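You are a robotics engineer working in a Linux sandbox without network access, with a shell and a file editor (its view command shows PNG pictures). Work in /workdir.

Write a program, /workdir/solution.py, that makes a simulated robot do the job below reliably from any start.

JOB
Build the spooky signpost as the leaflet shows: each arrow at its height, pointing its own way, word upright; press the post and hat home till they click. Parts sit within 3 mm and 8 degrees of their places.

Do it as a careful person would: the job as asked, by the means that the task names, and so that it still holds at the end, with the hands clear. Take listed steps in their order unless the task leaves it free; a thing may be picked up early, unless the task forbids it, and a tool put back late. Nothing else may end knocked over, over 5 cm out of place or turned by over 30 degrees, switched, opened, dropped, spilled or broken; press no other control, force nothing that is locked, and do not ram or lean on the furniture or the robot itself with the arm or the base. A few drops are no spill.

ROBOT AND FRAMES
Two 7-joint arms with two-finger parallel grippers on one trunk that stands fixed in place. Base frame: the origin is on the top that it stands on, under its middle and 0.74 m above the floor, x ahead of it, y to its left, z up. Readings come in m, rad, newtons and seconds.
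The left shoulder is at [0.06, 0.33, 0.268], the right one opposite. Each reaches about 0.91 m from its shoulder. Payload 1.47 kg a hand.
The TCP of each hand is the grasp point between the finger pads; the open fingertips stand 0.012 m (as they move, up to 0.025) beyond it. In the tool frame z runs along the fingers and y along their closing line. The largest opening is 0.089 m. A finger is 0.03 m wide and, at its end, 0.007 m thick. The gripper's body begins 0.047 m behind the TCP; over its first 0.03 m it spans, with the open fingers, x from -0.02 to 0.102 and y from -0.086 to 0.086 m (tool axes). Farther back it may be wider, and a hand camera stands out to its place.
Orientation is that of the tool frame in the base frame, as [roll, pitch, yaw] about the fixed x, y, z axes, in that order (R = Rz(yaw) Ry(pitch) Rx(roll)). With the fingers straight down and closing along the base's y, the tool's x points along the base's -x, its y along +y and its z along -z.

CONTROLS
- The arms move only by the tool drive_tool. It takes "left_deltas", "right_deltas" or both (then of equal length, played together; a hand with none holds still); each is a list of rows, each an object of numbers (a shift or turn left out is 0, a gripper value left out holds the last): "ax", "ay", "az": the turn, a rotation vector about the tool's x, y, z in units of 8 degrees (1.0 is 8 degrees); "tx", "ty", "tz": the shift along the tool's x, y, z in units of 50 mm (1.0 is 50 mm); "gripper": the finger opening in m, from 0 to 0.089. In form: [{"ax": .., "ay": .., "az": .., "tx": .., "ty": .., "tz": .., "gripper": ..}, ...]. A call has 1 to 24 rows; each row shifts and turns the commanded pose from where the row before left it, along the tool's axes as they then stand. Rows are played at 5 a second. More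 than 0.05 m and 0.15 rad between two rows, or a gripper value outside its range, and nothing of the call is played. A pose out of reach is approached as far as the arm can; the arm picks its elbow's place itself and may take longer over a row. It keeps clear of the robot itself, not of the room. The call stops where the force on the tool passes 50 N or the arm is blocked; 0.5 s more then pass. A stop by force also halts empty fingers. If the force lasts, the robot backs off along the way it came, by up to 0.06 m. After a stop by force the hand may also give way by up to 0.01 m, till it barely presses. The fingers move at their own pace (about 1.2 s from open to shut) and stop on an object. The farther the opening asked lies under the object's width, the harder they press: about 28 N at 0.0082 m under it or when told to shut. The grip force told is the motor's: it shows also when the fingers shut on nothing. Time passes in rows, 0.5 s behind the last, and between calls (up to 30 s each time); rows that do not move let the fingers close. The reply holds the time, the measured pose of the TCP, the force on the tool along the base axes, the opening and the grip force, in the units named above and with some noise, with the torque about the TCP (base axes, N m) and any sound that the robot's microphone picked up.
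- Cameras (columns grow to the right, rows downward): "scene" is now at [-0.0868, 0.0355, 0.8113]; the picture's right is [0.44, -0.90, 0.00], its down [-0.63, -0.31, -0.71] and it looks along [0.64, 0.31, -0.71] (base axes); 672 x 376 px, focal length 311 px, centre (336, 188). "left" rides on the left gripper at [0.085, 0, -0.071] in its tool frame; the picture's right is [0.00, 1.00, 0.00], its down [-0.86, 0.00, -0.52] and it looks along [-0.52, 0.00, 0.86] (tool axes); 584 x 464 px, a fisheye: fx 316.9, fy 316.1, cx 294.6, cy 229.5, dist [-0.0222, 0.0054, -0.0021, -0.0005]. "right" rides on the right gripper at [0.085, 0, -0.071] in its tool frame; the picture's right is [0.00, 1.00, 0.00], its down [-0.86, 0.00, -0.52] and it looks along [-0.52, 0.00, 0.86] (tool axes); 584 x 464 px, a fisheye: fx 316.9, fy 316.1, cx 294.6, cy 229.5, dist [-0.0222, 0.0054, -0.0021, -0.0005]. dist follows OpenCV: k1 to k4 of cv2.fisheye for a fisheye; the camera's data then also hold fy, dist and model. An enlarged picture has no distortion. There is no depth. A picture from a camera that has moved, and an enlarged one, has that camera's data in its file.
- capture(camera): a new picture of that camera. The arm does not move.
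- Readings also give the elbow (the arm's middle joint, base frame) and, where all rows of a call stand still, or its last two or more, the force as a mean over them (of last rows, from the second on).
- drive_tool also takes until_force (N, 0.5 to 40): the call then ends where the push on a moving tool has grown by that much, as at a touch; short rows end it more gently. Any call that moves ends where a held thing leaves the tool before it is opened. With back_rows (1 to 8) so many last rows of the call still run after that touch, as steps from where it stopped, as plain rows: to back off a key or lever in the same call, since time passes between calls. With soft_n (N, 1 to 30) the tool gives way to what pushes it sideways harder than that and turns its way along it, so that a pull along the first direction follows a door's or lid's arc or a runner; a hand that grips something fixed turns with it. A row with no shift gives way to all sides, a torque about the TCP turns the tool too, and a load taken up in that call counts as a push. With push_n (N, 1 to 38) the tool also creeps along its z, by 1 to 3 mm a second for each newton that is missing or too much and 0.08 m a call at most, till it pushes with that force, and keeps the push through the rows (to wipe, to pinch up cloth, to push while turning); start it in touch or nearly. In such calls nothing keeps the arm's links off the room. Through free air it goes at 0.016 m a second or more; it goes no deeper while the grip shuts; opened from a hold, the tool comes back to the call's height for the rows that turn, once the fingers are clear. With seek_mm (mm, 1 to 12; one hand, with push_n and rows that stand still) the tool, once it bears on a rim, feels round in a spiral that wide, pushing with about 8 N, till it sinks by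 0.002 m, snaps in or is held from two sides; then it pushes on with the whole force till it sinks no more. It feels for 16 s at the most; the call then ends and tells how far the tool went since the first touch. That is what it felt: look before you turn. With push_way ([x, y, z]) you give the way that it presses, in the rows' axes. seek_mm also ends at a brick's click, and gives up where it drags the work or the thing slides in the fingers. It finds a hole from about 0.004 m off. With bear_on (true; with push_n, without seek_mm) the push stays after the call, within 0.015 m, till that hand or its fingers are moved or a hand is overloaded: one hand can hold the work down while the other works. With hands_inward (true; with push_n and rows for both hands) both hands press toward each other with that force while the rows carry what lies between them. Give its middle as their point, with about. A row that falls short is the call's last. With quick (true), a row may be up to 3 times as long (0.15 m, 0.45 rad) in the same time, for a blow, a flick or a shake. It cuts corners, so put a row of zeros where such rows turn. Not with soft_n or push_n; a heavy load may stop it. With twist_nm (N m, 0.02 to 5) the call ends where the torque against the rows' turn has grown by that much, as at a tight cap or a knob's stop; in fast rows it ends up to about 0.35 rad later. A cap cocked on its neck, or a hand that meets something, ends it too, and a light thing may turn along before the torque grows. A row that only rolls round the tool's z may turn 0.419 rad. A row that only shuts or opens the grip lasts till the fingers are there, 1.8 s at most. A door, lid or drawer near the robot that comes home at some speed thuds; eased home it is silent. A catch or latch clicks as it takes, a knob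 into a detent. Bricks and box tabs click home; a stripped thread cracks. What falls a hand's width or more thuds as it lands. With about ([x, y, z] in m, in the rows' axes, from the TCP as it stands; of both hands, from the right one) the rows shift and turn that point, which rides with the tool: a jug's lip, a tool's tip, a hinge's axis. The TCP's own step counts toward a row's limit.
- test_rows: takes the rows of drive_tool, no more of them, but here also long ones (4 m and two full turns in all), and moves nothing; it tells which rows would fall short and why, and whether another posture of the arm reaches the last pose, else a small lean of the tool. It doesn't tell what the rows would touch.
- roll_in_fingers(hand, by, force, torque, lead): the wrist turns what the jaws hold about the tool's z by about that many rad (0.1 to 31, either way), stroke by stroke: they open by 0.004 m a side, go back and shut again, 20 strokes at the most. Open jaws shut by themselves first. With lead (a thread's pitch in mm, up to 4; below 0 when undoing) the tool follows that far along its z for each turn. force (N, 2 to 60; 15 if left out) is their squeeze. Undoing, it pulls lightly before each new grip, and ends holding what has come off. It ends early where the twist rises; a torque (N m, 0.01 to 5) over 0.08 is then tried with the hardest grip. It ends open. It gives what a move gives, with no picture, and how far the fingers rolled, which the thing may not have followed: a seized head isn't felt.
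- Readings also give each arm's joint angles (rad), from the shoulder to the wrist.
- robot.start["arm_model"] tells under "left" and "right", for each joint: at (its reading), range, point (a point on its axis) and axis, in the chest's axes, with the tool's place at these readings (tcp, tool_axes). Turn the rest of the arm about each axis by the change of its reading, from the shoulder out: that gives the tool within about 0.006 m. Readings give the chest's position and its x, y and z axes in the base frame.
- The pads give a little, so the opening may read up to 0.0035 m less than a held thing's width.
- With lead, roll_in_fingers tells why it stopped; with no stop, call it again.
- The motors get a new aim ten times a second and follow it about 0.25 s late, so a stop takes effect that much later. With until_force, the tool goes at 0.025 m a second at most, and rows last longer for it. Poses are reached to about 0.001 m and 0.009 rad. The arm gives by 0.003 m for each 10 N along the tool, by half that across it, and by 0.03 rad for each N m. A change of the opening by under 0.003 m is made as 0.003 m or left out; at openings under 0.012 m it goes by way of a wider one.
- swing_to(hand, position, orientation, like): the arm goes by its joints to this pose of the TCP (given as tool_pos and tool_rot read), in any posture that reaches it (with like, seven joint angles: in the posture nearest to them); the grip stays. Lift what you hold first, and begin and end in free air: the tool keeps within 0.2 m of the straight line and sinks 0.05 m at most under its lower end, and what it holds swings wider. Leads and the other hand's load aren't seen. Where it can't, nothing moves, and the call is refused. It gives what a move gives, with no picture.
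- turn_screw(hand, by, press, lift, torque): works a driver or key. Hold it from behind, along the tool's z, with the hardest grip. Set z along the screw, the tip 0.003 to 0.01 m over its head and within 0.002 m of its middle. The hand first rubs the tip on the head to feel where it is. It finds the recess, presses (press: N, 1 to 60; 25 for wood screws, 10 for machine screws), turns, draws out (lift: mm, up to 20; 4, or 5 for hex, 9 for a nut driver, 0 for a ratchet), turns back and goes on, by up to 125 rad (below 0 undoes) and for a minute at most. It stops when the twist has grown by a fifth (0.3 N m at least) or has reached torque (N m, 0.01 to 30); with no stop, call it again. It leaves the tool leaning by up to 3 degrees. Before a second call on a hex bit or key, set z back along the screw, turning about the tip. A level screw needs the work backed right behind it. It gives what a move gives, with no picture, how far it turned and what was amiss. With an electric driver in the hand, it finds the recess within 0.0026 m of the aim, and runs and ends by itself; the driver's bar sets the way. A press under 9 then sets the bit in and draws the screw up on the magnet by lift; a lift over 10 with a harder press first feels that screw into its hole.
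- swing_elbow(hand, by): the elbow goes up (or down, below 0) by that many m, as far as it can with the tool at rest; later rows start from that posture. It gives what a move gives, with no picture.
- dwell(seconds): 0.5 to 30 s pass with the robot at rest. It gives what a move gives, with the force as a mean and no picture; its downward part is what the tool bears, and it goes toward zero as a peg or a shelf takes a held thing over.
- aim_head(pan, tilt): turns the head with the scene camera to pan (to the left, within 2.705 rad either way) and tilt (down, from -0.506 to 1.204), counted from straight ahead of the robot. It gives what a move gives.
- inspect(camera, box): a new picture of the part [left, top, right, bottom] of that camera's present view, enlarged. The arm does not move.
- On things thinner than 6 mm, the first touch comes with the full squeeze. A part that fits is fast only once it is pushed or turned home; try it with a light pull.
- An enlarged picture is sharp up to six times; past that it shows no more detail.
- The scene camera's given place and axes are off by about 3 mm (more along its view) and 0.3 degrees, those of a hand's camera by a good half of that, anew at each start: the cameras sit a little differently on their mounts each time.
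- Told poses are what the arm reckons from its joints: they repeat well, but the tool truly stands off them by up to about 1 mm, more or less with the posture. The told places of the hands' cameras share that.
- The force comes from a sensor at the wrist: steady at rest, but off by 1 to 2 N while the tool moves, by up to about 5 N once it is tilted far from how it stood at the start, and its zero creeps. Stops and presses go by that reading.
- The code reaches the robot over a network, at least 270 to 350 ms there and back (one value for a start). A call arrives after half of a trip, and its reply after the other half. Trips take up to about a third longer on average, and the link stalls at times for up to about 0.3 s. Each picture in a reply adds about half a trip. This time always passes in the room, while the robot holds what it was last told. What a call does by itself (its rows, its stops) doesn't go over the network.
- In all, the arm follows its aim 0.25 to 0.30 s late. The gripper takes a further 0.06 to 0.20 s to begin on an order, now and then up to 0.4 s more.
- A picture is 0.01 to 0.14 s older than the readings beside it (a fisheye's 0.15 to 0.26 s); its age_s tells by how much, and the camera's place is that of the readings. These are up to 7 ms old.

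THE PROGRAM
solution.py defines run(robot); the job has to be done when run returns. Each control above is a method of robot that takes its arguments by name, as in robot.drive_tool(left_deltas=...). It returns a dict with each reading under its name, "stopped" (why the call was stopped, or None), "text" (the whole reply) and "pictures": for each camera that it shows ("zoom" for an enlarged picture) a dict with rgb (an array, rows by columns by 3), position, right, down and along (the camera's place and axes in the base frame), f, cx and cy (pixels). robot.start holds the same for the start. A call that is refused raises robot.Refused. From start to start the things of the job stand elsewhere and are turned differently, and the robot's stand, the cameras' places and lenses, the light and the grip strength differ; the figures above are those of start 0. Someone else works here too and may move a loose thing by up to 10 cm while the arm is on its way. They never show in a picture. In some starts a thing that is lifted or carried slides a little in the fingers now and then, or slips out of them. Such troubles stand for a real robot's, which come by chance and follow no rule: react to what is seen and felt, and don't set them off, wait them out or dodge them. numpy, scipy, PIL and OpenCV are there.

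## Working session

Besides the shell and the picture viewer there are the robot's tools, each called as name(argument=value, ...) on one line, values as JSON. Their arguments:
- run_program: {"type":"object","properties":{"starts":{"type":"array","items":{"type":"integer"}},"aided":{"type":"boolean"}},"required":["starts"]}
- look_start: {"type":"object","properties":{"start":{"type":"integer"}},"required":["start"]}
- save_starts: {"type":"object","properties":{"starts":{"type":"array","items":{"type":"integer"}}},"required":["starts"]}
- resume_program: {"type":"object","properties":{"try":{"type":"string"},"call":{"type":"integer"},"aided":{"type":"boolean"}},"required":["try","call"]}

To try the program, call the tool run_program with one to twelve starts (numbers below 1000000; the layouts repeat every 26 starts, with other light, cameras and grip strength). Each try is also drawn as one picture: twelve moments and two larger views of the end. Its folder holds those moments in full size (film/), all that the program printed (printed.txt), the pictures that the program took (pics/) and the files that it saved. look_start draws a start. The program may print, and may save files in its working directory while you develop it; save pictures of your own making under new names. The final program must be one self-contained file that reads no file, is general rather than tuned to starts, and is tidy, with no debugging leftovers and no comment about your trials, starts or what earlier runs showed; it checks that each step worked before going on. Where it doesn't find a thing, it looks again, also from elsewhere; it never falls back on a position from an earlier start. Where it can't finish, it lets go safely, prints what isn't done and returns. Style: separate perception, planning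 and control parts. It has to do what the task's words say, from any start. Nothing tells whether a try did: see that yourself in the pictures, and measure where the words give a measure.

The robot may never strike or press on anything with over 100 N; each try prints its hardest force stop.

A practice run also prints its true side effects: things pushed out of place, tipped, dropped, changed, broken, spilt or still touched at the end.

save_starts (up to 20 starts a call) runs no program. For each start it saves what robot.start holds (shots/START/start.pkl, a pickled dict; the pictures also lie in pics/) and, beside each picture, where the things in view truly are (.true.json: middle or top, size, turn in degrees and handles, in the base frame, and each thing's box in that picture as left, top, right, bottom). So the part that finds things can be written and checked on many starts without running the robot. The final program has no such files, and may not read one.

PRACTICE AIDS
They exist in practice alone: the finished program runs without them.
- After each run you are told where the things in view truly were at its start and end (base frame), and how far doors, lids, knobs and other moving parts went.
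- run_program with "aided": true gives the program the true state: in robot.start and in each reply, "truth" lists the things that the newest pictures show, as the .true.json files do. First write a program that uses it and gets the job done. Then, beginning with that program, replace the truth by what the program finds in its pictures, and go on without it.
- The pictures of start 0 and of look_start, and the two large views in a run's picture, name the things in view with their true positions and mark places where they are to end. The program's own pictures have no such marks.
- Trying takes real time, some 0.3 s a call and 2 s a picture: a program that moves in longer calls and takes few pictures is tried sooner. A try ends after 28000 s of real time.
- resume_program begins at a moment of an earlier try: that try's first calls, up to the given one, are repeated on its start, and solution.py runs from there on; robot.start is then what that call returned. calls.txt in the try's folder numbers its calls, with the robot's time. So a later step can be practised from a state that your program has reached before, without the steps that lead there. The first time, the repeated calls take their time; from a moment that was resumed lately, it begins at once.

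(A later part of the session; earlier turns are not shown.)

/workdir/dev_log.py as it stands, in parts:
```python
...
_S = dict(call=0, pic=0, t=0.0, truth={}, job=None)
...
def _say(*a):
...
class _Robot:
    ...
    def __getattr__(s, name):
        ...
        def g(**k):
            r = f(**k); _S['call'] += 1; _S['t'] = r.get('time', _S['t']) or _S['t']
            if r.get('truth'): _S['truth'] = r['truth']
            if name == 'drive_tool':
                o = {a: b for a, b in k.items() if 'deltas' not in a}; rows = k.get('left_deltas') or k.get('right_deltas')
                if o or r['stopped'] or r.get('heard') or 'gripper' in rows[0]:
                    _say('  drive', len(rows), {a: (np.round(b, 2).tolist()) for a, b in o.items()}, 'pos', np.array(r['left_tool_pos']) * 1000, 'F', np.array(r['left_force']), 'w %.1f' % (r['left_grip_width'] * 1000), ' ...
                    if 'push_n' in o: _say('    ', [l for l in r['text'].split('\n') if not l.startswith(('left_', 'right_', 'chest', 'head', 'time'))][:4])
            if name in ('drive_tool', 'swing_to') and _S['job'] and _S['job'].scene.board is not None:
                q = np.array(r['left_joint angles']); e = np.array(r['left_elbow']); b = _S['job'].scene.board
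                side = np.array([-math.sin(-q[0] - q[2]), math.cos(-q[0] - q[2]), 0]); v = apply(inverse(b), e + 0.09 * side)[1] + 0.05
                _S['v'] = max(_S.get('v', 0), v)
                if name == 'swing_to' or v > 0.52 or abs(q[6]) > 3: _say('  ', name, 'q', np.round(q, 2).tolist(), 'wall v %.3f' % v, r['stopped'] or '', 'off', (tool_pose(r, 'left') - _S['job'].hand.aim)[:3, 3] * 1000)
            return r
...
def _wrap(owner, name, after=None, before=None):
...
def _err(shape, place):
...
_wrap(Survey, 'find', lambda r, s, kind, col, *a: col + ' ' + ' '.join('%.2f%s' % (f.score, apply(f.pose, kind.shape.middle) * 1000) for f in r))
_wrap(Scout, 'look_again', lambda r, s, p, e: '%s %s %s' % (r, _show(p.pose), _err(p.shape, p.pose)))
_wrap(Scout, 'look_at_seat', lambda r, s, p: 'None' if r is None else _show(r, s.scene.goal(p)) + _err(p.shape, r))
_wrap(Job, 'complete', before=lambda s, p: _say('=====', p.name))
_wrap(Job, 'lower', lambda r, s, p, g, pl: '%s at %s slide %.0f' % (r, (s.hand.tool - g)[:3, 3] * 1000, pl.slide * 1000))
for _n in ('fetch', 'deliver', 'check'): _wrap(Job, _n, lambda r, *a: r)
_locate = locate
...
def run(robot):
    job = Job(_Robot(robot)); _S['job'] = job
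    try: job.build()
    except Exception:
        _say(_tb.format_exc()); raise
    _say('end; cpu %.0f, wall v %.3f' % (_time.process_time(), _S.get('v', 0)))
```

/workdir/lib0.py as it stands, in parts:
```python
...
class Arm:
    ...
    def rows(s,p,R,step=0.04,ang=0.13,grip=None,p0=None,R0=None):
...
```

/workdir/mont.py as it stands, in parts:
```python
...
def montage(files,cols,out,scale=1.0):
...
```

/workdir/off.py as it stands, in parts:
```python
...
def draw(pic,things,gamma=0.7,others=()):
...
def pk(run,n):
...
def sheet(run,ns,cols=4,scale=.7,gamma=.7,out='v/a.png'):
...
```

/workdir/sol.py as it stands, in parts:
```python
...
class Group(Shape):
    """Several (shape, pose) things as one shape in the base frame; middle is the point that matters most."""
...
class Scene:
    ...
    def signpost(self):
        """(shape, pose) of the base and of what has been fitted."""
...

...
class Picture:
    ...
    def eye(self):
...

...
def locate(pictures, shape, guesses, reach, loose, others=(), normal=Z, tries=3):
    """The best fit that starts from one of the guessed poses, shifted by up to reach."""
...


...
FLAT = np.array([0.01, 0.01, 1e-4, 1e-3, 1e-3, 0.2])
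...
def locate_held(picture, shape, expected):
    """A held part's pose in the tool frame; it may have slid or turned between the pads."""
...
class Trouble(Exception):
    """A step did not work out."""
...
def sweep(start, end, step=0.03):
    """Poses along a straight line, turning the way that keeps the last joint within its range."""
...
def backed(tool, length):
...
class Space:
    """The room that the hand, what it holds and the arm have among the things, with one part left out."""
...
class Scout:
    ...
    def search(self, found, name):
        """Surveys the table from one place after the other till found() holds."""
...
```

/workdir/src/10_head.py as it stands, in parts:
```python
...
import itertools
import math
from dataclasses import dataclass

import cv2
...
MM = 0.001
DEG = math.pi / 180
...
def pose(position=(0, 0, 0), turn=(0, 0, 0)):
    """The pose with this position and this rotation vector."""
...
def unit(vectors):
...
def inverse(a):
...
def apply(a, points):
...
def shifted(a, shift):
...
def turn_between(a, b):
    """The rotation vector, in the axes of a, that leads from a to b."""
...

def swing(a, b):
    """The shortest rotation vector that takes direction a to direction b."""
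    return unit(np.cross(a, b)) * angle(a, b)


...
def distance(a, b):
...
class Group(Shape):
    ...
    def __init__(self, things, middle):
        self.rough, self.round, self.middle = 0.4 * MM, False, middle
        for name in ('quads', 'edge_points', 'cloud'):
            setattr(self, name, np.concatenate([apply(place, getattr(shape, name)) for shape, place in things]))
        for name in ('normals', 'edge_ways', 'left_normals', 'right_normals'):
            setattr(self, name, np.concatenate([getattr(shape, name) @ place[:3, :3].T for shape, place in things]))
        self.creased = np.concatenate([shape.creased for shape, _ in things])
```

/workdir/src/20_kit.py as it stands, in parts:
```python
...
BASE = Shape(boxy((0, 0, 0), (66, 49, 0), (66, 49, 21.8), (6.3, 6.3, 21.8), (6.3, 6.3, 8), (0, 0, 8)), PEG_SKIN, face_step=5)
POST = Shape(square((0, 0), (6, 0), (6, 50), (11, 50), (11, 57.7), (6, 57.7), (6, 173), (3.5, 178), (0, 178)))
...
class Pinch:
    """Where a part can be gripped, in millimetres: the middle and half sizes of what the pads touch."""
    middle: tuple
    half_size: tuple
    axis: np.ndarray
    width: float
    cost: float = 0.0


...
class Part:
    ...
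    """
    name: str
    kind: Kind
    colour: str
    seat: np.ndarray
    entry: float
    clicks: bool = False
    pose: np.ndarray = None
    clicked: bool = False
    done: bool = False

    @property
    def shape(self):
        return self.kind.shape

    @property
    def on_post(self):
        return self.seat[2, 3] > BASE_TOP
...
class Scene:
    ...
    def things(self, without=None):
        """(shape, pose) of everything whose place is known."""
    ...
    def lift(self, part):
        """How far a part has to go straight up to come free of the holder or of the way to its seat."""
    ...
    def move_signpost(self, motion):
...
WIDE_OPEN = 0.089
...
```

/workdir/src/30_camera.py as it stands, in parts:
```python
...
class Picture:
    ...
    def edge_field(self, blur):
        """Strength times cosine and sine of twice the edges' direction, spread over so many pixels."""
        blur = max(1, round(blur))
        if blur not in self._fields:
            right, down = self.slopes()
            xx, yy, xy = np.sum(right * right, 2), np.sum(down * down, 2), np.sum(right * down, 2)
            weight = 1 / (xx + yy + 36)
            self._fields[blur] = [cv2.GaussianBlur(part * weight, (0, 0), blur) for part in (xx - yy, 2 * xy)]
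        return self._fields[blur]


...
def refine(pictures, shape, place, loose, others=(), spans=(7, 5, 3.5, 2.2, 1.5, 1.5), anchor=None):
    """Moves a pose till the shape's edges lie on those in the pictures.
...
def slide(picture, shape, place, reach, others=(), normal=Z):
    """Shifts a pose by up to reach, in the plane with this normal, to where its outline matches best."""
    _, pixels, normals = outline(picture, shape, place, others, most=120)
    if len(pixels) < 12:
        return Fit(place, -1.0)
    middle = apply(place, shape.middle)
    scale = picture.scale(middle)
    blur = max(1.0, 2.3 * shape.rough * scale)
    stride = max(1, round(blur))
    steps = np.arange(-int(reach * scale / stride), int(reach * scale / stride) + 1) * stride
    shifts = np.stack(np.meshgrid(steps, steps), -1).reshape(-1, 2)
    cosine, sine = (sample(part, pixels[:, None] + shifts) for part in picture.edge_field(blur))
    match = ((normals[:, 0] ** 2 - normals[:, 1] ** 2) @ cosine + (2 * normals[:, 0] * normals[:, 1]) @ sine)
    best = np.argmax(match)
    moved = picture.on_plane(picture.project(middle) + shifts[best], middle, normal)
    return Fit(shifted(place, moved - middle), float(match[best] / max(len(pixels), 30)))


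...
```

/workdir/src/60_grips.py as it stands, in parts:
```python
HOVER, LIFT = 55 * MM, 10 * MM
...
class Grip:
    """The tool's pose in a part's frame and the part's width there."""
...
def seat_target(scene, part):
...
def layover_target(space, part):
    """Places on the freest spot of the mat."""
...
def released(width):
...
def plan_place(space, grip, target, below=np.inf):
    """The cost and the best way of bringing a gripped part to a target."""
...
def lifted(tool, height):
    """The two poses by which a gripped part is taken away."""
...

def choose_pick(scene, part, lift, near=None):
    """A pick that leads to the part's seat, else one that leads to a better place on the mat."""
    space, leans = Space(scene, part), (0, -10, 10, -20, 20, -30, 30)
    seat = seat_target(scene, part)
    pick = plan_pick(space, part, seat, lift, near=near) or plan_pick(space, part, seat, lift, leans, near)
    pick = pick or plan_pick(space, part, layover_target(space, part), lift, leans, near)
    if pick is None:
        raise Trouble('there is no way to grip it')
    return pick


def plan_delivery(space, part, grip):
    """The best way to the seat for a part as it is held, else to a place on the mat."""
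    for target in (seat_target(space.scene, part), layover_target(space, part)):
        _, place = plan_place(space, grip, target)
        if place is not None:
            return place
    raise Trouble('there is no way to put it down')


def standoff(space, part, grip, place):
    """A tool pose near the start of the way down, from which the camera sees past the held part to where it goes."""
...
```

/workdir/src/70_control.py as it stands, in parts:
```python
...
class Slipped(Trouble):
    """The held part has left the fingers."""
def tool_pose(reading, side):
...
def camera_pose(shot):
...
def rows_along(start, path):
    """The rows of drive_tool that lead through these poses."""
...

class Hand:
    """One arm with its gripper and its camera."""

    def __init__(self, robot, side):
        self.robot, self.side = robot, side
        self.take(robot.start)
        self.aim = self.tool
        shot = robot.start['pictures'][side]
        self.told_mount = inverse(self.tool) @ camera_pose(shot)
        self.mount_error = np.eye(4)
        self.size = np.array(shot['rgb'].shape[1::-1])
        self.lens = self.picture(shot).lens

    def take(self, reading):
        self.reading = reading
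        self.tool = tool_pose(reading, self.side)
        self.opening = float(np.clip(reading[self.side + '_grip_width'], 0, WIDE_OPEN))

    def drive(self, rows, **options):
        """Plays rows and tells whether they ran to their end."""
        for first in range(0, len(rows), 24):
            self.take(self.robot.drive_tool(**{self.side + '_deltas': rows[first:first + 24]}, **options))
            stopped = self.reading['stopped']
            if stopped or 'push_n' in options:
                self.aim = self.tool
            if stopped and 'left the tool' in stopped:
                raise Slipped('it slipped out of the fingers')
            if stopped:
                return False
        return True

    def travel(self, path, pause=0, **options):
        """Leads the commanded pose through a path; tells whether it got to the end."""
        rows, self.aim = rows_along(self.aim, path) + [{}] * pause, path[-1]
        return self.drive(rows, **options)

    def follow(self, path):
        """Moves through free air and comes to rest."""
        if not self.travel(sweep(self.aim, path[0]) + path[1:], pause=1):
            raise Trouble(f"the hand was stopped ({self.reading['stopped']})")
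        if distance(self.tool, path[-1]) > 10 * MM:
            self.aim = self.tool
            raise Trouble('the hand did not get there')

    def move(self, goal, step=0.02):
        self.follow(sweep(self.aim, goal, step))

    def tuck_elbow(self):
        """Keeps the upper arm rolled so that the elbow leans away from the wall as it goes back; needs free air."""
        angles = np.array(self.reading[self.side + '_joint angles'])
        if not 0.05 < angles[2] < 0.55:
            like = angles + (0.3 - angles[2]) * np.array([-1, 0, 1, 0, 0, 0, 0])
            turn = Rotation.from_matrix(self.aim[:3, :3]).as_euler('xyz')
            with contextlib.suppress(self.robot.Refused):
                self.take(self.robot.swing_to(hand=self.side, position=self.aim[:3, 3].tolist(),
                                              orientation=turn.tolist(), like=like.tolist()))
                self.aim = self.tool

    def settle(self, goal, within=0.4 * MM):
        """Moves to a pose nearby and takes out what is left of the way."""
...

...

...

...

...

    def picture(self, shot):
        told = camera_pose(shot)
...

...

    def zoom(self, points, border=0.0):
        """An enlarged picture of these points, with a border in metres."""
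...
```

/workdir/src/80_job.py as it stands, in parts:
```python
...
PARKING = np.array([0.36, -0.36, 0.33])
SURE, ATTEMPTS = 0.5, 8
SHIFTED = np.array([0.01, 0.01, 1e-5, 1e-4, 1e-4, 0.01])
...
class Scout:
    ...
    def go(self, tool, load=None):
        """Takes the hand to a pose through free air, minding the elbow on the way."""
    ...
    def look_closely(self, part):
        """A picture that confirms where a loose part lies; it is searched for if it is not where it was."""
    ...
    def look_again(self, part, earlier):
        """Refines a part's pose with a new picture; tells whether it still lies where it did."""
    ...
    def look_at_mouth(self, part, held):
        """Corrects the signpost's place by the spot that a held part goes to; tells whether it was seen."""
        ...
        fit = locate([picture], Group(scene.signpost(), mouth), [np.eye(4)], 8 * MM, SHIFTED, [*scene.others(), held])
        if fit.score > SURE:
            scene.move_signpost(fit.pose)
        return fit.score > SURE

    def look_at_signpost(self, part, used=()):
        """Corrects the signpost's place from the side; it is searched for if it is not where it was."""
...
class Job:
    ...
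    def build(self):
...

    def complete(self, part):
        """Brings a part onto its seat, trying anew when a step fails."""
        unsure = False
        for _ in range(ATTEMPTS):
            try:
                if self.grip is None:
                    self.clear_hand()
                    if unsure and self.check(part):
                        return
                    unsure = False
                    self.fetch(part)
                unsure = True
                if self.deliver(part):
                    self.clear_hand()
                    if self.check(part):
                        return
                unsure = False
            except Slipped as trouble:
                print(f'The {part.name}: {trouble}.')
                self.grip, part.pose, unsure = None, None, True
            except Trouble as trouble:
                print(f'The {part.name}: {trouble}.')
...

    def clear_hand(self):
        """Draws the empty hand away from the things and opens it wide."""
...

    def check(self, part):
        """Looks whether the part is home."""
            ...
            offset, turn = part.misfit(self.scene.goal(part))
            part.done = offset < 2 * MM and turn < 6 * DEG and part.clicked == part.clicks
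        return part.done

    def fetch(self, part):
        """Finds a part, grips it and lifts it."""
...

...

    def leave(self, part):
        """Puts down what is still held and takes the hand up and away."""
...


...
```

```bash
cd /workdir && cat runs/018_start52/log.txt
```

```text
arrive [ 0.1 -0.2  0.6]0.15 [-0.1 -0.4  0.6]0.15 [-0.1 -0.4  0.6]0.15 [-0.1 -0.4  0.6]0.15 [-0.1 -0.4  0.6]0.15
from [1. 0. 0.] [ 0.4 -0.5  1.1]0.19 [ 0.5 -0.6  0.9]0.15 [ 0.5 -0.6  0.9]0.15
   down10 [ 0.6 -0.6  0.1]0.15
   down20 [ 0.4 -0.6  0.5]0.15
   down60 [ 0.7 -0.7  1. ]0.15 [ 0.7 -0.7  1. ]0.15
from [-1. -0. -0.] [ 0.3 -0.1  0.5]0.15 [ 0.2 -0.1  0.7]0.15 [ 0.2 -0.1  0.7]0.15
   down10 [ 0.4 -0.2  0.4]0.15
   down20 [ 0.4 -0.2  1.2]0.15
   down60 [ 0.5 -0.9  1.1]0.15 [ 0.5 -0.8  1.2]0.15
from [0. 1. 0.] [-0.1 -1.   0.7]0.15 [ 0.  -0.9  0.8]0.15 [ 0.  -0.9  0.8]0.15
   down10 [ 0.4 -0.6  0.5]0.15
   down20 [ 0.4 -0.5  1.2]0.15
   down60 [ 0.6 -0.5  0.9]0.15 [ 0.6 -0.5  1. ]0.15
from [-0. -1. -0.] [ 0.3 -0.5  1. ]0.15 [ 0.3 -0.5  1. ]0.15 [ 0.3 -0.5  1. ]0.15
   down10 [ 0.4 -0.3  0.7]0.15
   down20 [ 0.6 -0.4  1.2]0.15
   down60 [ 0.5 -0.4  1.2]0.15 [ 0.5 -0.4  1.4]0.15
   y+0.4 [ 0.2 -0.8  1.1]0.15
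   y+0.8 [0.8 0.3 1.1]0.15
   y+1.2 [ 0.7 -0.3  1.1]0.15
   y+1.6 [ 0.8 -0.7  1.1]0.15
   y+2.0 [ 0.4 -0.2  1. ]0.15
   y+2.4 [ 0.5 -0.7  1. ]0.15
   y+2.8 [ 0.5 -1.   1.1]0.15
   y+3.2 [ 0.2 -0.6  1.2]0.15
   y+2.8 [ 0.3 -0.3  1.2]0.15
   y+2.4 [ 0.6 -0.7  1. ]0.15
   y+2.0 [ 0.5 -0.3  1. ]0.15
   y+1.6 [ 0.8 -0.8  1. ]0.15
   y+1.2 [ 0.8 -0.3  1. ]0.15
   y+0.8 [0.8 0.1 1. ]0.15
   y+0.4 [ 0.3 -1.   1.1]0.15
   y+0.0 [ 0.3 -0.5  1.1]0.15
arrive [-0.2 -0.8  1. ]0.27 [-0.3 -0.7  1.2]0.27 [-0.4 -0.7  1.2]0.27 [-0.4 -0.7  1.2]0.27 [-0.4 -0.7  1.2]0.27
from [1. 0. 0.] [ 0.2 -1.   0.9]0.24 [ 0.3 -0.9  0.9]0.27 [ 0.3 -1.   0.9]0.27
   down10 [ 0.4 -0.9  1.2]0.27
   down20 [ 0.2 -0.4  0.7]0.27
   down60 [ 0.1 -1.1  1.5]0.27 [ 0.1 -1.1  1.7]0.27
from [-1. -0. -0.] [ 0.1 -1.   1.3]0.32 [ 0.  -0.9  1.6]0.27 [ 0.  -0.9  1.5]0.27
   down10 [ 0.3 -0.9  1.6]0.27
   down20 [ 0.4 -0.5  2. ]0.27
   down60 [ 0.5 -0.5  2.4]0.27 [ 0.5 -0.6  2.4]0.27
from [0. 1. 0.] [ 0.7 -0.5  2.5]0.26 [ 0.6 -0.3  2.4]0.26 [ 0.6 -0.3  2.4]0.26
   down10 [ 0.3 -0.5  2.4]0.26
   down20 [ 0.3 -0.6  2. ]0.26
   down60 [ 0.3 -0.8  2.9]0.26 [ 0.3 -0.8  3.1]0.26
from [-0. -1. -0.] [ 0.4 -0.6  2.5]0.16 [ 0.4 -0.7  2.5]0.26 [ 0.4 -0.7  2.5]0.26
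   down10 [ 0.5 -0.8  2.7]0.26
   down20 [ 0.2 -0.6  3.1]0.26
   down60 [ 0.7 -0.4  3.4]0.26 [ 0.6 -0.4  3.5]0.26
   y+0.4 [-0.3 -1.   3.2]0.26
   y+0.8 [ 0.3 -0.1  3.2]0.16
   y+1.2 [ 0.3 -0.6  3.3]0.26
   y+1.6 [ 0.3 -1.   3.3]0.26
   y+2.0 [ 0.1 -0.3  3.1]0.16
   y+2.4 [ 0.2 -0.8  3.1]0.26
   y+2.8 [ 1.1 -0.8  3.1]0.26
   y+3.2 [ 0.6 -0.1  3.1]0.26
   y+2.8 [0.7 0.2 3. ]0.26
   y+2.4 [ 0.1 -0.7  3. ]0.26
   y+2.0 [ 0.2 -0.3  3. ]0.26
   y+1.6 [0.2 0.1 3. ]0.26
   y+1.2 [ 0.5 -0.5  3. ]0.26
   y+0.8 [ 0.4 -0.1  3. ]0.26
   y+0.4 [ 0.6 -0.6  3.1]0.26
   y+0.0 [ 0.6 -0.1  3.1]0.26
```

```bash
cd /workdir
grep -B1 -e "look_at_mouth group 0.[56]" -e "look_at_signpost group 0.5" runs/017_start52/log.txt | grep picture; python - <<'EOF'
from off import *
import re
L=open('runs/017_start52/log.txt').read().split('\n');ns=[]
for i,l in enumerate(L):
    if re.search('look_at_mouth group 0.[56]|look_at_signpost group 0.5',l): ns.append(int(re.search(r'#(\d+)',L[i-1])[1]))
ims=[]
for n in ns+[125,126]:
    p=pk(17,n);g=Group(p.scene.signpost(),p.scene.base[:3,3]+Z*.15);f=locate([p],g,[np.eye(4)],.008,FLAT);print(n,p.rgb.shape,f.score)
    ims.append(cv2.resize(draw(p,[(g,f.pose)]),(600,600)))
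montage(ims,4,'v/a.png',.8)
EOF
```

```text
 351.5 c171 picture #40 (0.0s)
 620.4 c332 picture #69 (0.0s)
 764.8 c413 picture #91 (0.0s)
 789.0 c425 picture #92 (0.0s)
 903.4 c492 picture #105 (0.0s)
 916.5 c500 picture #107 (0.0s)
40 (584, 584, 3) 0.7160651911512267
69 (584, 584, 3) 0.5457059178351769
91 (584, 584, 3) 0.5618606709320096
92 (584, 584, 3) 0.551602431279444
105 (584, 584, 3) 0.5545271251070109
107 (584, 584, 3) 0.6877534206081695
125 (584, 584, 3) 0.6680024107651431
126 (584, 584, 3) 0.36090508234964896
```

View /workdir/v/a.png

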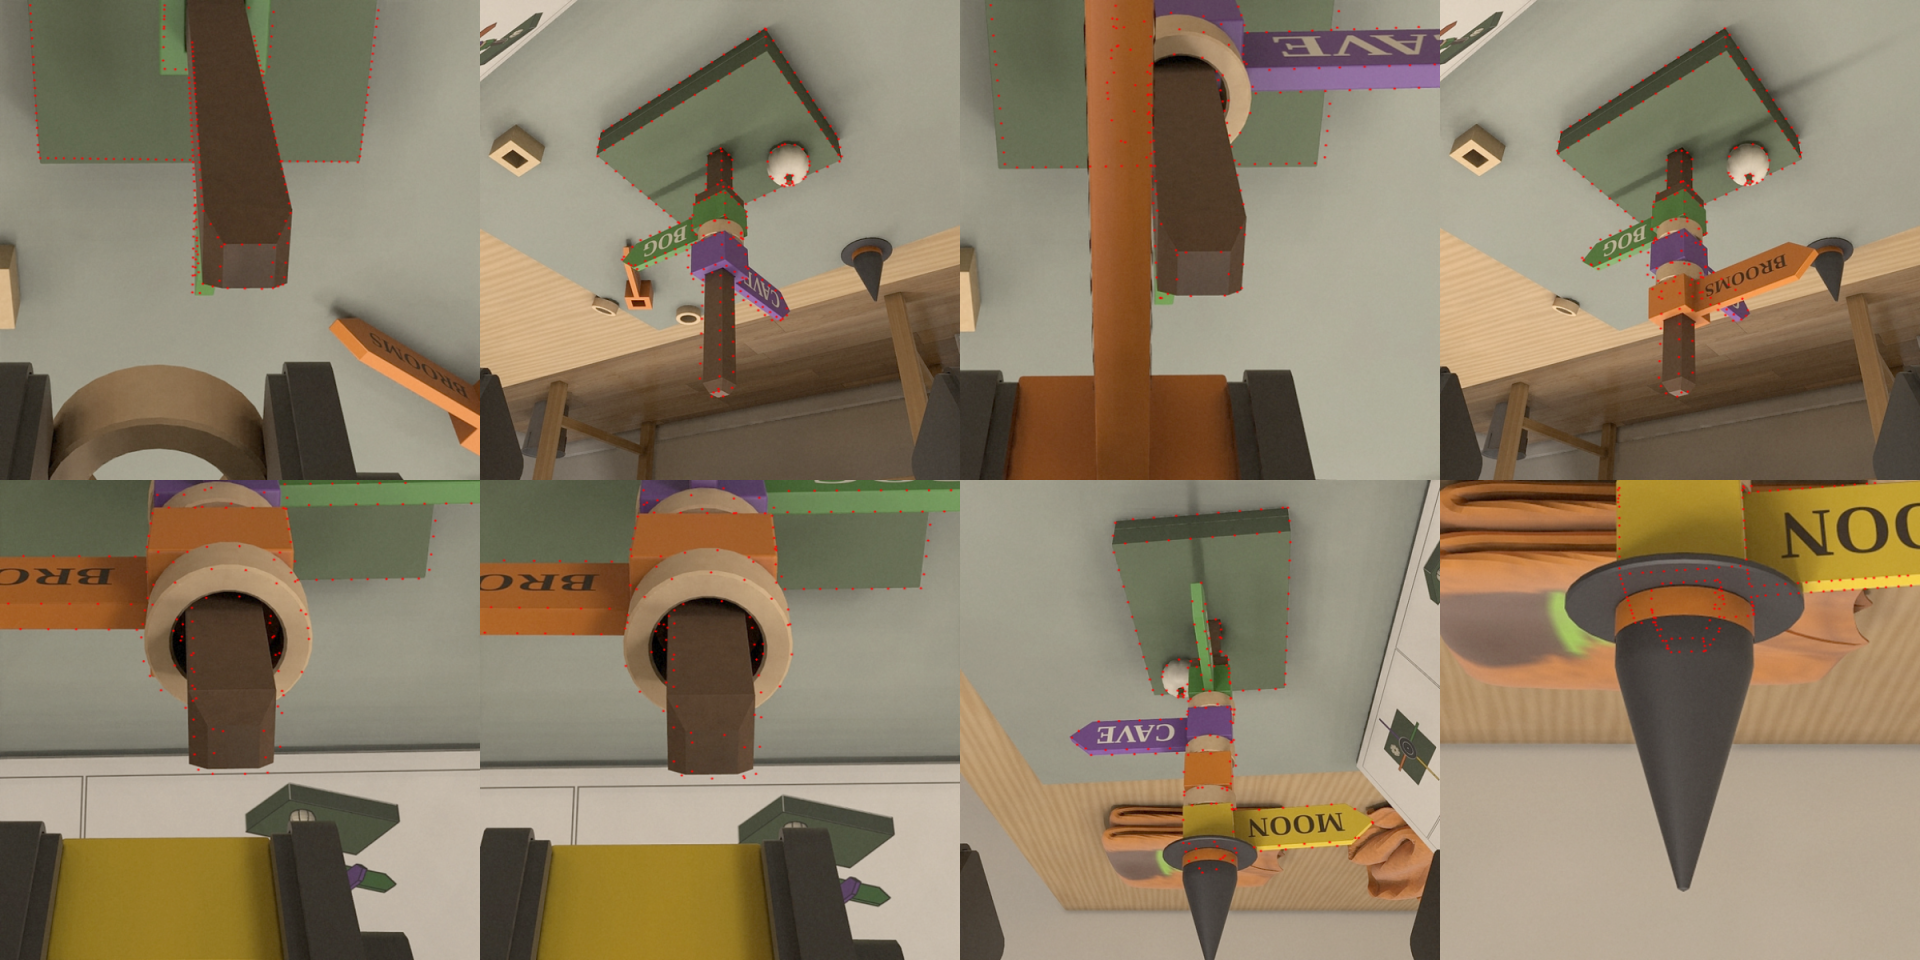

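```bash
cd /workdir && python - <<'EOF'
p='/workdir/src/70_control.py';s=open(p).read()
i=s.index('class Hand:');j=s.index('    def picture(self, shot):')
s=s[:i]+'''class Hand:
    """One arm with its gripper and its camera; aim is the pose that the arm is told to hold."""

    def __init__(self, robot, side):
        self.robot, self.side = robot, side
        self.clicked = False
        self.take(robot.start)
        self.aim, self.force_zero = self.tool, np.zeros(3)
        shot = robot.start['pictures'][side]
        self.told_mount = inverse(self.tool) @ camera_pose(shot)
        self.mount_error = np.eye(4)
        self.size = np.array(shot['rgb'].shape[1::-1])
        self.lens = self.picture(shot).lens

    def take(self, reading):
        self.reading = reading
        self.tool = tool_pose(reading, self.side)
        self.opening = float(np.clip(reading[self.side + '_grip_width'], 0, WIDE_OPEN))
        for sound in re.findall('snap|click|pop', str(reading.get('heard'))):
            self.clicked = sound != 'pop'

    @property
    def height(self):
        return self.tool[2, 3]

    def drive(self, rows, **options):
        """Plays rows and tells whether they ran to their end."""
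        for first in range(0, len(rows), 24):
            self.take(self.robot.drive_tool(**{self.side + '_deltas': rows[first:first + 24]}, **options))
            stopped = self.reading['stopped']
            if stopped or 'push_n' in options:
                self.aim = self.tool
            if stopped and 'left the tool' in stopped:
                raise Slipped('it slipped out of the fingers')
            if stopped:
                return False
        return True

    def travel(self, path, pause=0, **options):
        """Leads the aim through a path; tells whether it got to the end."""
        rows, self.aim = rows_along(self.aim, path) + [{}] * pause, path[-1]
        return self.drive(rows, **options)

    def follow(self, path):
        """Moves through free air and comes to rest."""
        if not self.travel(sweep(self.aim, path[0]) + path[1:], pause=1):
            raise Trouble(f"the hand was stopped ({self.reading['stopped']})")
        if distance(self.tool, path[-1]) > 10 * MM:
            self.aim = self.tool
            raise Trouble('the hand did not get there')
        self.aim = halfway(self.aim, self.tool)

    def move(self, goal, step=0.02):
        self.follow(sweep(self.aim, goal, step))

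    def settle(self, goal):
        """Moves to a pose nearby and takes out what is left of the way."""
        for _ in range(3):
            self.move(goal)
            if distance(self.tool, goal) < 0.5 * MM:
                return

    def tuck_elbow(self):
        """Keeps the upper arm rolled so that the elbow leans away from the wall as it goes back; needs free air."""
        angles = np.array(self.reading[self.side + '_joint angles'])
        if not 0 < angles[2] < 0.55:
            like = angles + (0.35 - angles[2]) * np.array([-1, 0, 1, 0, 0, 0, 0])
            turn = Rotation.from_matrix(self.aim[:3, :3]).as_euler('xyz')
            with contextlib.suppress(self.robot.Refused):
                self.take(self.robot.swing_to(hand=self.side, position=self.aim[:3, 3].tolist(),
                                              orientation=turn.tolist(), like=like.tolist()))

    def feel(self, shift, step, force=5.0):
        """Shifts the tool in steps till it meets something; tells whether it went all the way."""
        return self.travel(sweep(self.aim, shifted(self.aim, shift), step), until_force=force)

    def force(self):
        """The force on the tool at rest, counted from the last tare."""
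        self.drive([{}] * 3)
        return np.array(self.reading[self.side + '_force']) - self.force_zero

    def tare(self):
        self.force_zero = self.force_zero + self.force()

    def give_way(self):
        """Yields to what pushes the tool sideways; gives the force that it felt."""
        force = self.force()
        sideways = np.linalg.norm(force[:2])
        if sideways > 1:
            self.travel([shifted(self.aim, unit(force * (1, 1, 0)) * min(0.22 * sideways, 1.5) * MM)])
        return force

    def ease_down(self, height, stride, limit=7.0):
        """Lowers the tool to a height stride by stride, giving way sideways; tells whether it got there."""
        force, stalls = np.zeros(3), 0
        while self.height > height + 0.8 * MM and not self.clicked:
            before = self.height
            self.feel(-Z * min(stride, before - height), max(stride / 5, 1.2 * MM), max(2.0, limit - max(force[2], 0)))
            force = self.give_way()
            if before - self.height < 0.7 * MM:
                stalls += 1 if np.linalg.norm(force[:2]) > 1 else 2
            if stalls > 3:
                return False
        return True

    def seek(self):
        """Feels round on a rim till the held part sinks in."""
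        self.drive([{}] * 6, push_n=10, seek_mm=4, push_way=(-self.tool[2, :3]).tolist())

    def press(self):
        """Presses down harder and harder till there is a click or the force is as high as it may be."""
        force = np.zeros(3)
        for _ in range(30):
            if self.clicked or force[2] > 44 or not self.travel([shifted(self.aim, -Z * (2.5 if force[2] < 32 else 1) * MM)]):
                break
            force = self.give_way()
        self.travel(sweep(self.aim, self.tool, 5 * MM))

    def set_opening(self, opening):
        self.drive([{'gripper': float(np.clip(opening, 0, WIDE_OPEN))}])

'''+s[j:]
open(p,'w').write(s)

p='/workdir/src/10_head.py';s=open(p).read()
s=s.replace("import math\n","import math\nimport re\n")
s=s.replace('''def swing(a, b):''','''def halfway(a, b):
    return shifted(a @ pose(turn=turn_between(a, b) / 2), (b - a)[:3, 3] / 2)


def swing(a, b):''')
s=s.replace("self.rough, self.round, self.middle = 0.4 * MM, False, middle","self.rough, self.round, self.middle = 0.6 * MM, False, middle")
open(p,'w').write(s)

p='/workdir/src/30_camera.py';s=open(p).read()
s=s.replace('''    blur = max(1.0, 2.3 * shape.rough * scale)
    stride = max(1, round(blur))
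''','''    stride = blur = max(1, round(2.3 * shape.rough * scale), math.ceil(reach * scale / 85))
''')
s=s.replace('''        blur = max(1, round(blur))
''','')
open(p,'w').write(s)

p='/workdir/src/60_grips.py';s=open(p).read()
s=s.replace('''    for target in (seat_target(space.scene, part), layover_target(space, part)):
        _, place = plan_place(space, grip, target)
        if place is not None:
            return place
    raise Trouble('there is no way to put it down')
''','''    place = plan_place(space, grip, seat_target(space.scene, part))[1] or plan_place(space, grip, layover_target(space, part))[1]
    if place is None:
        raise Trouble('there is no way to put it down')
    return place
''')
open(p,'w').write(s)

p='/workdir/src/80_job.py';s=open(p).read()
s=s.replace('''        if fit.score > SURE:
            scene.move_signpost(fit.pose)
        return fit.score > SURE
''','''        if fit.score < 0.4:
            return False
        scene.move_signpost(fit.pose)
        if part.on_post:
            fit = refine([picture], POST, scene.post.pose, SHIFTED * (1, 1, 1, 1, 1, 0.01), [*scene.things(scene.post), held],
                         spans=(3.5, 2.2, 1.5, 1.5))
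            if fit.score > SURE:
                scene.move_signpost(fit.pose @ inverse(scene.post.pose))
        return True
''')
i=s.index('    def complete(self, part):');j=s.index('    def clear_hand(self):')
s=s[:i]+'''    def complete(self, part):
        """Brings a part onto its seat, trying anew when a step fails."""
        perhaps_home, self.hand.clicked = False, False
        for _ in range(ATTEMPTS):
            try:
                if self.grip is None:
                    self.clear_hand()
                    if perhaps_home and self.check(part):
                        return
                    perhaps_home = False
                    self.grasp(part)
                perhaps_home = True
                perhaps_home = self.fit(part)
            except Slipped as trouble:
                print(f'The {part.name}: {trouble}.')
                self.grip, part.pose = None, None
            except Trouble as trouble:
                print(f'The {part.name}: {trouble}.')
        raise Trouble('too many attempts have failed')

'''+s[j:]
s=s.replace("part.clicked == part.clicks","self.hand.clicked >= part.clicks")
s=s.replace("SURE, ATTEMPTS = 0.5, 8","SURE, ATTEMPTS = 0.5, 10")
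i=s.index('    def fetch(self, part):');j=s.index('    def leave(self, part):')
s=s[:i]+'''    def grasp(self, part):
        """Finds a part and grips it."""
        hand, scene = self.hand, self.scene
        earlier = self.scout.look_closely(part)
        pick = choose_pick(scene, part)
        self.scout.go(backed(pick.tool, HOVER))
        if not self.scout.look_again(part, earlier):
            part.pose = None
            raise Trouble('it is no longer where it was')
        pick = choose_pick(scene, part, near=pick.tool)
        hand.set_opening(pick.opening)
        self.scout.go(backed(pick.tool, HOVER))
        hand.settle(backed(pick.tool, HOVER))
        reached = hand.feel(pick.tool[:3, 2] * (HOVER - 2 * MM), 5 * MM)
        if reached:
            hand.settle(pick.tool)
            hand.set_opening(pick.grip.width - 9 * MM)
        if not reached or abs(hand.opening - pick.grip.width) > 3.5 * MM:
            hand.set_opening(pick.opening)
            hand.move(backed(pick.tool, HOVER))
            part.pose = None
            raise Trouble('the fingers did not get hold of it' if reached else 'something is in the way of the fingers')
        missed = apply(inverse(pick.tool), hand.tool[:3, 3]) * (1, 0, 1)
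        self.grip = Grip(pick.grip.tool @ pose(missed), hand.opening)

    def fit(self, part):
        """Takes the gripped part to its seat and tells so, or puts it down where it can be gripped better."""
        hand, scene = self.hand, self.scene
        if part.pose is not None and part.clicks and distance(part.pose, scene.goal(part)) < part.entry - 3 * MM:
            hand.tare()
            hand.press()
            self.let_go(part, scene.goal(part))
            return True
        if part.pose is not None:
            up, away = lifted(hand.tool, scene.lift(part))
            part.pose = None
            hand.follow(sweep(hand.tool, up, 10 * MM) + sweep(up, away, 15 * MM))
        self.look_at_load(part)
        for _ in range(6):
            place = plan_delivery(Space(scene), part, self.grip)
            if self.approach(part, place) and self.lower(part, place):
                self.let_go(part, shifted(place.part, Z * place.slide))
                return place.target.final
        raise Trouble('it does not go onto its seat')

    def look_at_load(self, part):
        """Measures how the part sits in the fingers; gives its shape and pose."""
        hand = self.hand
        hand.drive([{}])
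        if hand.opening < self.grip.width - 4 * MM:
            raise Slipped('it is no longer in the fingers')
        expected = inverse(self.grip.tool)
        fit = locate_held(hand.zoom(apply(hand.tool @ expected, part.shape.cloud), 10 * MM), part.shape, expected)
        self.grip = Grip(inverse(fit.pose), hand.opening)
        return part.shape, hand.tool @ fit.pose

    def approach(self, part, place):
        """Carries the part to just above its place and looks at both; tells whether the plan still holds."""
        scene, planned = self.scene, place.part @ self.grip.tool
        self.scout.go(standoff(Space(scene), part, self.grip, place), apply(inverse(self.grip.tool), part.shape.cloud))
        held = self.look_at_load(part)
        if place.target.final:
            before = scene.base
            if not self.scout.look_at_mouth(part, held):
                self.scout.look_at_signpost(part)
                return False
            place.part = scene.base @ inverse(before) @ place.part
        goal = place.part @ self.grip.tool
        return distance(goal, planned) < 4 * MM and np.linalg.norm(turn_between(goal, planned)) < 3 * DEG

    def lower(self, part, place):
        """Lowers the held part, pressing it home if it is one that clicks; tells whether it can be let go."""
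        hand, goal, entry = self.hand, place.part @ self.grip.tool, place.target.entry
        hand.move(shifted(goal, Z * (entry + 14 * MM)))
        hand.settle(shifted(goal, Z * (entry + 4 * MM)))
        hand.tare()
        end = goal[2, 3] + place.slide
        if hand.ease_down(max(end, goal[2, 3] + entry - 12 * MM), 4 * MM):
            hand.ease_down(end, 25 * MM)
        if not place.target.final:
            return True
        entered = goal[2, 3] + entry - min(10 * MM, entry / 2)
        if hand.height > entered and not place.slide and not hand.clicked:
            hand.seek()
        if hand.height > entered and not hand.clicked:
            hand.move(shifted(hand.tool, Z * 20 * MM), 10 * MM)
            return False
        if part.clicks:
            hand.press()
        return True

    def let_go(self, part, place):
        self.hand.set_opening(released(self.grip.width))
        self.grip, part.pose = None, place

'''+s[j:]
open(p,'w').write(s)
p='/workdir/src/20_kit.py';s=open(p).read()
s=s.replace("    clicked: bool = False\n","")
open(p,'w').write(s)
p='/workdir/src/60_grips.py';s=open(p).read()
s=s.replace('''    width: float
    cost: float
''','''    width: float
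    cost: float = 0.0
''')
s=s.replace('''def choose_pick(scene, part, lift, near=None):''','''def choose_pick(scene, part, near=None):''')
s=s.replace('''    seat = seat_target(scene, part)
    pick = plan_pick''','''    seat, lift = seat_target(scene, part), scene.lift(part)
    pick = plan_pick''')
open(p,'w').write(s)
p='/workdir/dev_log.py';s=open(p).read()
s=s.replace("_wrap(Job, 'lower', lambda r, s, p, g, pl: '%s at %s slide %.0f' % (r, (s.hand.tool - g)[:3, 3] * 1000, pl.slide * 1000))","_wrap(Job, 'lower', lambda r, s, p, pl: '%s at %s slide %.0f' % (r, (s.hand.tool - pl.part @ s.grip.tool)[:3, 3] * 1000, pl.slide * 1000), lambda s, p, pl: _S.update(goal=pl.part @ s.grip.tool))\n_wrap(Hand, 'give_way', lambda r, h: 'at %s F %s' % ((h.tool - _S.get('goal', h.tool))[:3, 3] * 1000, r))")
s=s.replace("('fetch', 'deliver', 'check')","('grasp', 'fit', 'check')")
s=s.replace("if o or r['stopped'] or r.get('heard') or 'gripper' in rows[0]:","if 'push_n' in o or r['stopped'] or r.get('heard') or 0 <= rows[0].get('gripper', 1) < 0.02:")
s=s.replace("'STOP ' + r['stopped'] if","'STOP ' + r['stopped'].split(': ', 1)[-1][:50] if")
s=s.replace("if name == 'swing_to' or v > 0.52","if v > 0.52")
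s=s.replace("_wrap(Scout, 'look_again'","_wrap(Scout, 'look_at_mouth', lambda r, s, p, h: '%s post %s' % (r, _err(POST, s.scene.post.pose) if p.on_post else _err(BASE, s.scene.base)))\n_wrap(Scout, 'look_again'")
s=s.replace('''    try: job.build()
    except Exception:
        _say(_tb.format_exc()); raise''','''    try: job.build()
    except Exception:
        _say(_tb.format_exc()); print('CRASH', _tb.format_exc()[-300:])''')
open(p,'w').write(s)
EOF
./build.sh dev_log.py && python -c "import solution" && rm -f log.txt
```

```text
(no output)
```

run_program(starts=[53,54,55,56], aided=true)

```text
start 53: the program ran to its end; ended at 743 s after 495 calls; force stops 0; side effects: none; picture: runs/019_start53/film.png
truly, at the start (base frame, m): signpost base middle [0.502, 0.346, 0.021], turned 44.0 degrees; ghost pumpkin middle [0.434, 0.412, 0.019], turned 42.0 degrees; arrow sign middle [0.361, 0.248, 0.016], turned -29.0 degrees; spacer ring middle [0.326, 0.19, 0.009], turned 171.0 degrees; arrow sign middle [0.761, 0.361, 0.016], turned -18.0 degrees; spacer ring middle [0.445, 0.044, 0.005], turned -141.0 degrees; arrow sign middle [0.445, 0.18, 0.016], turned 44.0 degrees; spacer ring middle [0.694, 0.251, 0.01], turned 70.0 degrees; arrow sign middle [0.604, 0.473, 0.016], turned -80.0 degrees; square post middle [0.363, 0.317, 0.095], turned 44.0 degrees; witch hat middle [0.481, 0.137, 0.032], turned 110.0 degrees; spooky signpost leaflet middle [0.35, 0.504, 0.139], turned 44.0 degrees; spooky signpost kit board middle [0.46, 0.389, 0.011], turned 44.0 degrees
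truly, at the end (base frame, m): signpost base middle [0.502, 0.346, 0.021], turned 44.0 degrees; ghost pumpkin middle [0.546, 0.354, 0.041], turned 89.0 degrees; arrow sign middle [0.433, 0.305, 0.028], turned 36.0 degrees; spacer ring middle [0.325, 0.19, 0.009], turned 171.0 degrees; arrow sign middle [0.761, 0.361, 0.016], turned -18.0 degrees; spacer ring middle [0.445, 0.044, 0.005], turned -141.0 degrees; arrow sign middle [0.445, 0.18, 0.016], turned 44.0 degrees; spacer ring middle [0.694, 0.25, 0.01], turned 69.0 degrees; arrow sign middle [0.605, 0.472, 0.016], turned -80.0 degrees; square post middle [0.502, 0.346, 0.103], turned 44.0 degrees; witch hat middle [0.481, 0.137, 0.032], turned 110.0 degrees; spooky signpost kit board middle [0.46, 0.389, 0.011], turned 44.0 degrees
The green arrow: it is not to be seen.
The green arrow: it is not to be seen.
The green arrow: it is not to be seen.
The green arrow: it is not to be seen.
The green arrow: it is not to be seen.
The green arrow: it is not to be seen.
The green arrow: it is not to be seen.
The green arrow: it is not to be seen.
The green arrow: it is not to be seen.
Giving up on the green arrow: too many attempts have failed.
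Not done: green arrow, first ring, purple arrow, second ring, orange arrow, third ring, yellow arrow, hat.

start 54: the program ran to its end; ended at 407 s after 256 calls; force stops 0; side effects: none; picture: runs/019_start54/film.png
truly, at the start (base frame, m): signpost base middle [0.565, 0.41, 0.021], turned 50.0 degrees; ghost pumpkin middle [0.618, 0.56, 0.019], turned -44.0 degrees; arrow sign middle [0.43, 0.212, 0.014], turned -23.0 degrees; spacer ring middle [0.52, 0.166, 0.011], turned 174.0 degrees; arrow sign middle [0.732, 0.426, 0.016], turned 15.0 degrees; spacer ring middle [0.596, 0.513, 0.011], turned -159.0 degrees; arrow sign middle [0.488, 0.295, 0.016], turned 140.0 degrees; spacer ring middle [0.401, 0.336, 0.011], turned -162.0 degrees; arrow sign middle [0.683, 0.546, 0.016], turned 23.0 degrees; square post middle [0.43, 0.367, 0.095], turned 50.0 degrees; witch hat middle [0.795, 0.376, 0.032], turned -30.0 degrees; spooky signpost leaflet middle [0.398, 0.552, 0.139], turned 50.0 degrees; spooky signpost kit board middle [0.519, 0.449, 0.011], turned 50.0 degrees
truly, at the end (base frame, m): signpost base middle [0.565, 0.41, 0.021], turned 50.0 degrees; ghost pumpkin middle [0.608, 0.423, 0.041], turned -85.0 degrees; arrow sign middle [0.43, 0.212, 0.014], turned -23.0 degrees; spacer ring middle [0.52, 0.166, 0.011], turned 174.0 degrees; arrow sign middle [0.732, 0.426, 0.016], turned 15.0 degrees; spacer ring middle [0.596, 0.513, 0.011], turned -159.0 degrees; arrow sign middle [0.488, 0.295, 0.016], turned 140.0 degrees; spacer ring middle [0.401, 0.336, 0.011], turned -162.0 degrees; arrow sign middle [0.684, 0.546, 0.016], turned 23.0 degrees; square post middle [0.565, 0.41, 0.103], turned 50.0 degrees; witch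 hat middle [0.795, 0.376, 0.032], turned -30.0 degrees; spooky signpost kit board middle [0.519, 0.449, 0.011], turned 50.0 degrees; spooky signpost leaflet middle [0.398, 0.552, 0.139], turned 50.0 degrees
The green arrow: it is no longer where it was.
The green arrow: it is no longer where it was.
The green arrow: it is no longer where it was.
The green arrow: it is no longer where it was.
The green arrow: it is no longer where it was.
The green arrow: it is no longer where it was.
The green arrow: it is no longer where it was.
The green arrow: it is no longer where it was.
The green arrow: it is no longer where it was.
The green arrow: it is no longer where it was.
Giving up on the green arrow: too many attempts have failed.
Not done: green arrow, first ring, purple arrow, second ring, orange arrow, third ring, yellow arrow, hat.

start 55: the program ran to its end; ended at 874 s after 540 calls; force stops 0; side effects: none; picture: runs/019_start55/film.png
truly, at the start (base frame, m): signpost base middle [0.533, 0.433, 0.021], turned 44.0 degrees; ghost pumpkin middle [0.792, 0.421, 0.019], turned 117.0 degrees; arrow sign middle [0.384, 0.288, 0.016], turned -145.0 degrees; spacer ring middle [0.492, 0.325, 0.011], turned 144.0 degrees; arrow sign middle [0.692, 0.483, 0.016], turned 44.0 degrees; spacer ring middle [0.646, 0.388, 0.011], turned -118.0 degrees; arrow sign middle [0.506, 0.143, 0.017], turned 47.0 degrees; spacer ring middle [0.571, 0.314, 0.011], turned 2.0 degrees; arrow sign middle [0.644, 0.533, 0.016], turned 44.0 degrees; square post middle [0.395, 0.404, 0.095], turned 44.0 degrees; witch hat middle [0.768, 0.48, 0.032], turned 126.0 degrees; spooky signpost leaflet middle [0.381, 0.59, 0.139], turned 44.0 degrees; spooky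 signpost kit board middle [0.492, 0.476, 0.011], turned 44.0 degrees
truly, at the end (base frame, m): signpost base middle [0.533, 0.435, 0.021], turned 44.0 degrees; ghost pumpkin middle [0.577, 0.444, 0.041], turned -137.0 degrees; arrow sign middle [0.508, 0.412, 0.082], turned -137.0 degrees; spacer ring middle [0.533, 0.434, 0.097], turned 44.0 degrees; arrow sign middle [0.556, 0.41, 0.112], turned -46.0 degrees; spacer ring middle [0.533, 0.435, 0.127], turned -149.0 degrees; arrow sign middle [0.557, 0.458, 0.142], turned 44.0 degrees; spacer ring middle [0.533, 0.435, 0.157], turned 17.0 degrees; arrow sign middle [0.509, 0.459, 0.171], turned 134.0 degrees; square post middle [0.533, 0.435, 0.103], turned 44.0 degrees; witch hat middle [0.533, 0.435, 0.209], turned 4.0 degrees; spooky signpost leaflet middle [0.381, 0.591, 0.139], turned 44.0 degrees; spooky signpost kit board middle [0.492, 0.477, 0.011], turned 44.0 degrees
The signpost is built.

start 56: the program ran to its end; ended at 972 s after 608 calls; force stops 0; side effects: sign kit ring0 on the floor; picture: runs/019_start56/film.png
truly, at the start (base frame, m): signpost base middle [0.527, 0.432, 0.021], turned 43.0 degrees; ghost pumpkin middle [0.757, 0.433, 0.019], turned 170.0 degrees; arrow sign middle [0.4, 0.248, 0.018], turned 19.0 degrees; spacer ring middle [0.721, 0.332, 0.009], turned 151.0 degrees; arrow sign middle [0.684, 0.375, 0.016], turned -122.0 degrees; spacer ring middle [0.46, 0.341, 0.011], turned -155.0 degrees; arrow sign middle [0.503, 0.223, 0.016], turned -33.0 degrees; spacer ring middle [0.463, 0.486, 0.011], turned -26.0 degrees; arrow sign middle [0.652, 0.54, 0.016], turned -134.0 degrees; square post middle [0.388, 0.405, 0.095], turned 43.0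 degrees; witch hat middle [0.594, 0.309, 0.032], turned 165.0 degrees; spooky signpost leaflet middle [0.378, 0.592, 0.139], turned 43.0 degrees; spooky signpost kit board middle [0.486, 0.476, 0.011], turned 43.0 degrees
truly, at the end (base frame, m): signpost base middle [0.528, 0.433, 0.021], turned 43.0 degrees; ghost pumpkin middle [0.572, 0.441, 0.041], turned -91.0 degrees; arrow sign middle [0.503, 0.41, 0.082], turned -137.0 degrees; arrow sign middle [0.551, 0.408, 0.112], turned -47.0 degrees; spacer ring middle [0.528, 0.432, 0.127], turned 118.0 degrees; arrow sign middle [0.552, 0.456, 0.141], turned 43.0 degrees; spacer ring middle [0.528, 0.433, 0.097], turned -84.0 degrees; arrow sign middle [0.652, 0.541, 0.016], turned -134.0 degrees; square post middle [0.528, 0.433, 0.103], turned 43.0 degrees; witch hat middle [0.594, 0.31, 0.032], turned 165.0 degrees; spooky signpost kit board middle [0.486, 0.476, 0.011], turned 43.0 degrees; spooky signpost leaflet middle [0.378, 0.592, 0.139], turned 43.0 degrees
The green arrow: it is no longer where it was.
The green arrow: it is no longer where it was.
The green arrow: it is no longer where it was.
The green arrow: it is no longer where it was.
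The purple arrow: it slipped out of the fingers.
The purple arrow: it is no longer where it was.
The third ring: it slipped out of the fingers.
The third ring: there is no room to look.
The third ring: there is no room to look.
The third ring: there is no room to look.
The third ring: there is no room to look.
The third ring: there is no room to look.
The third ring: there is no room to look.
The third ring: there is no room to look.
The third ring: there is no room to look.
The third ring: there is no room to look.
Giving up on the third ring: too many attempts have failed.
Not done: third ring, yellow arrow, hat.
```

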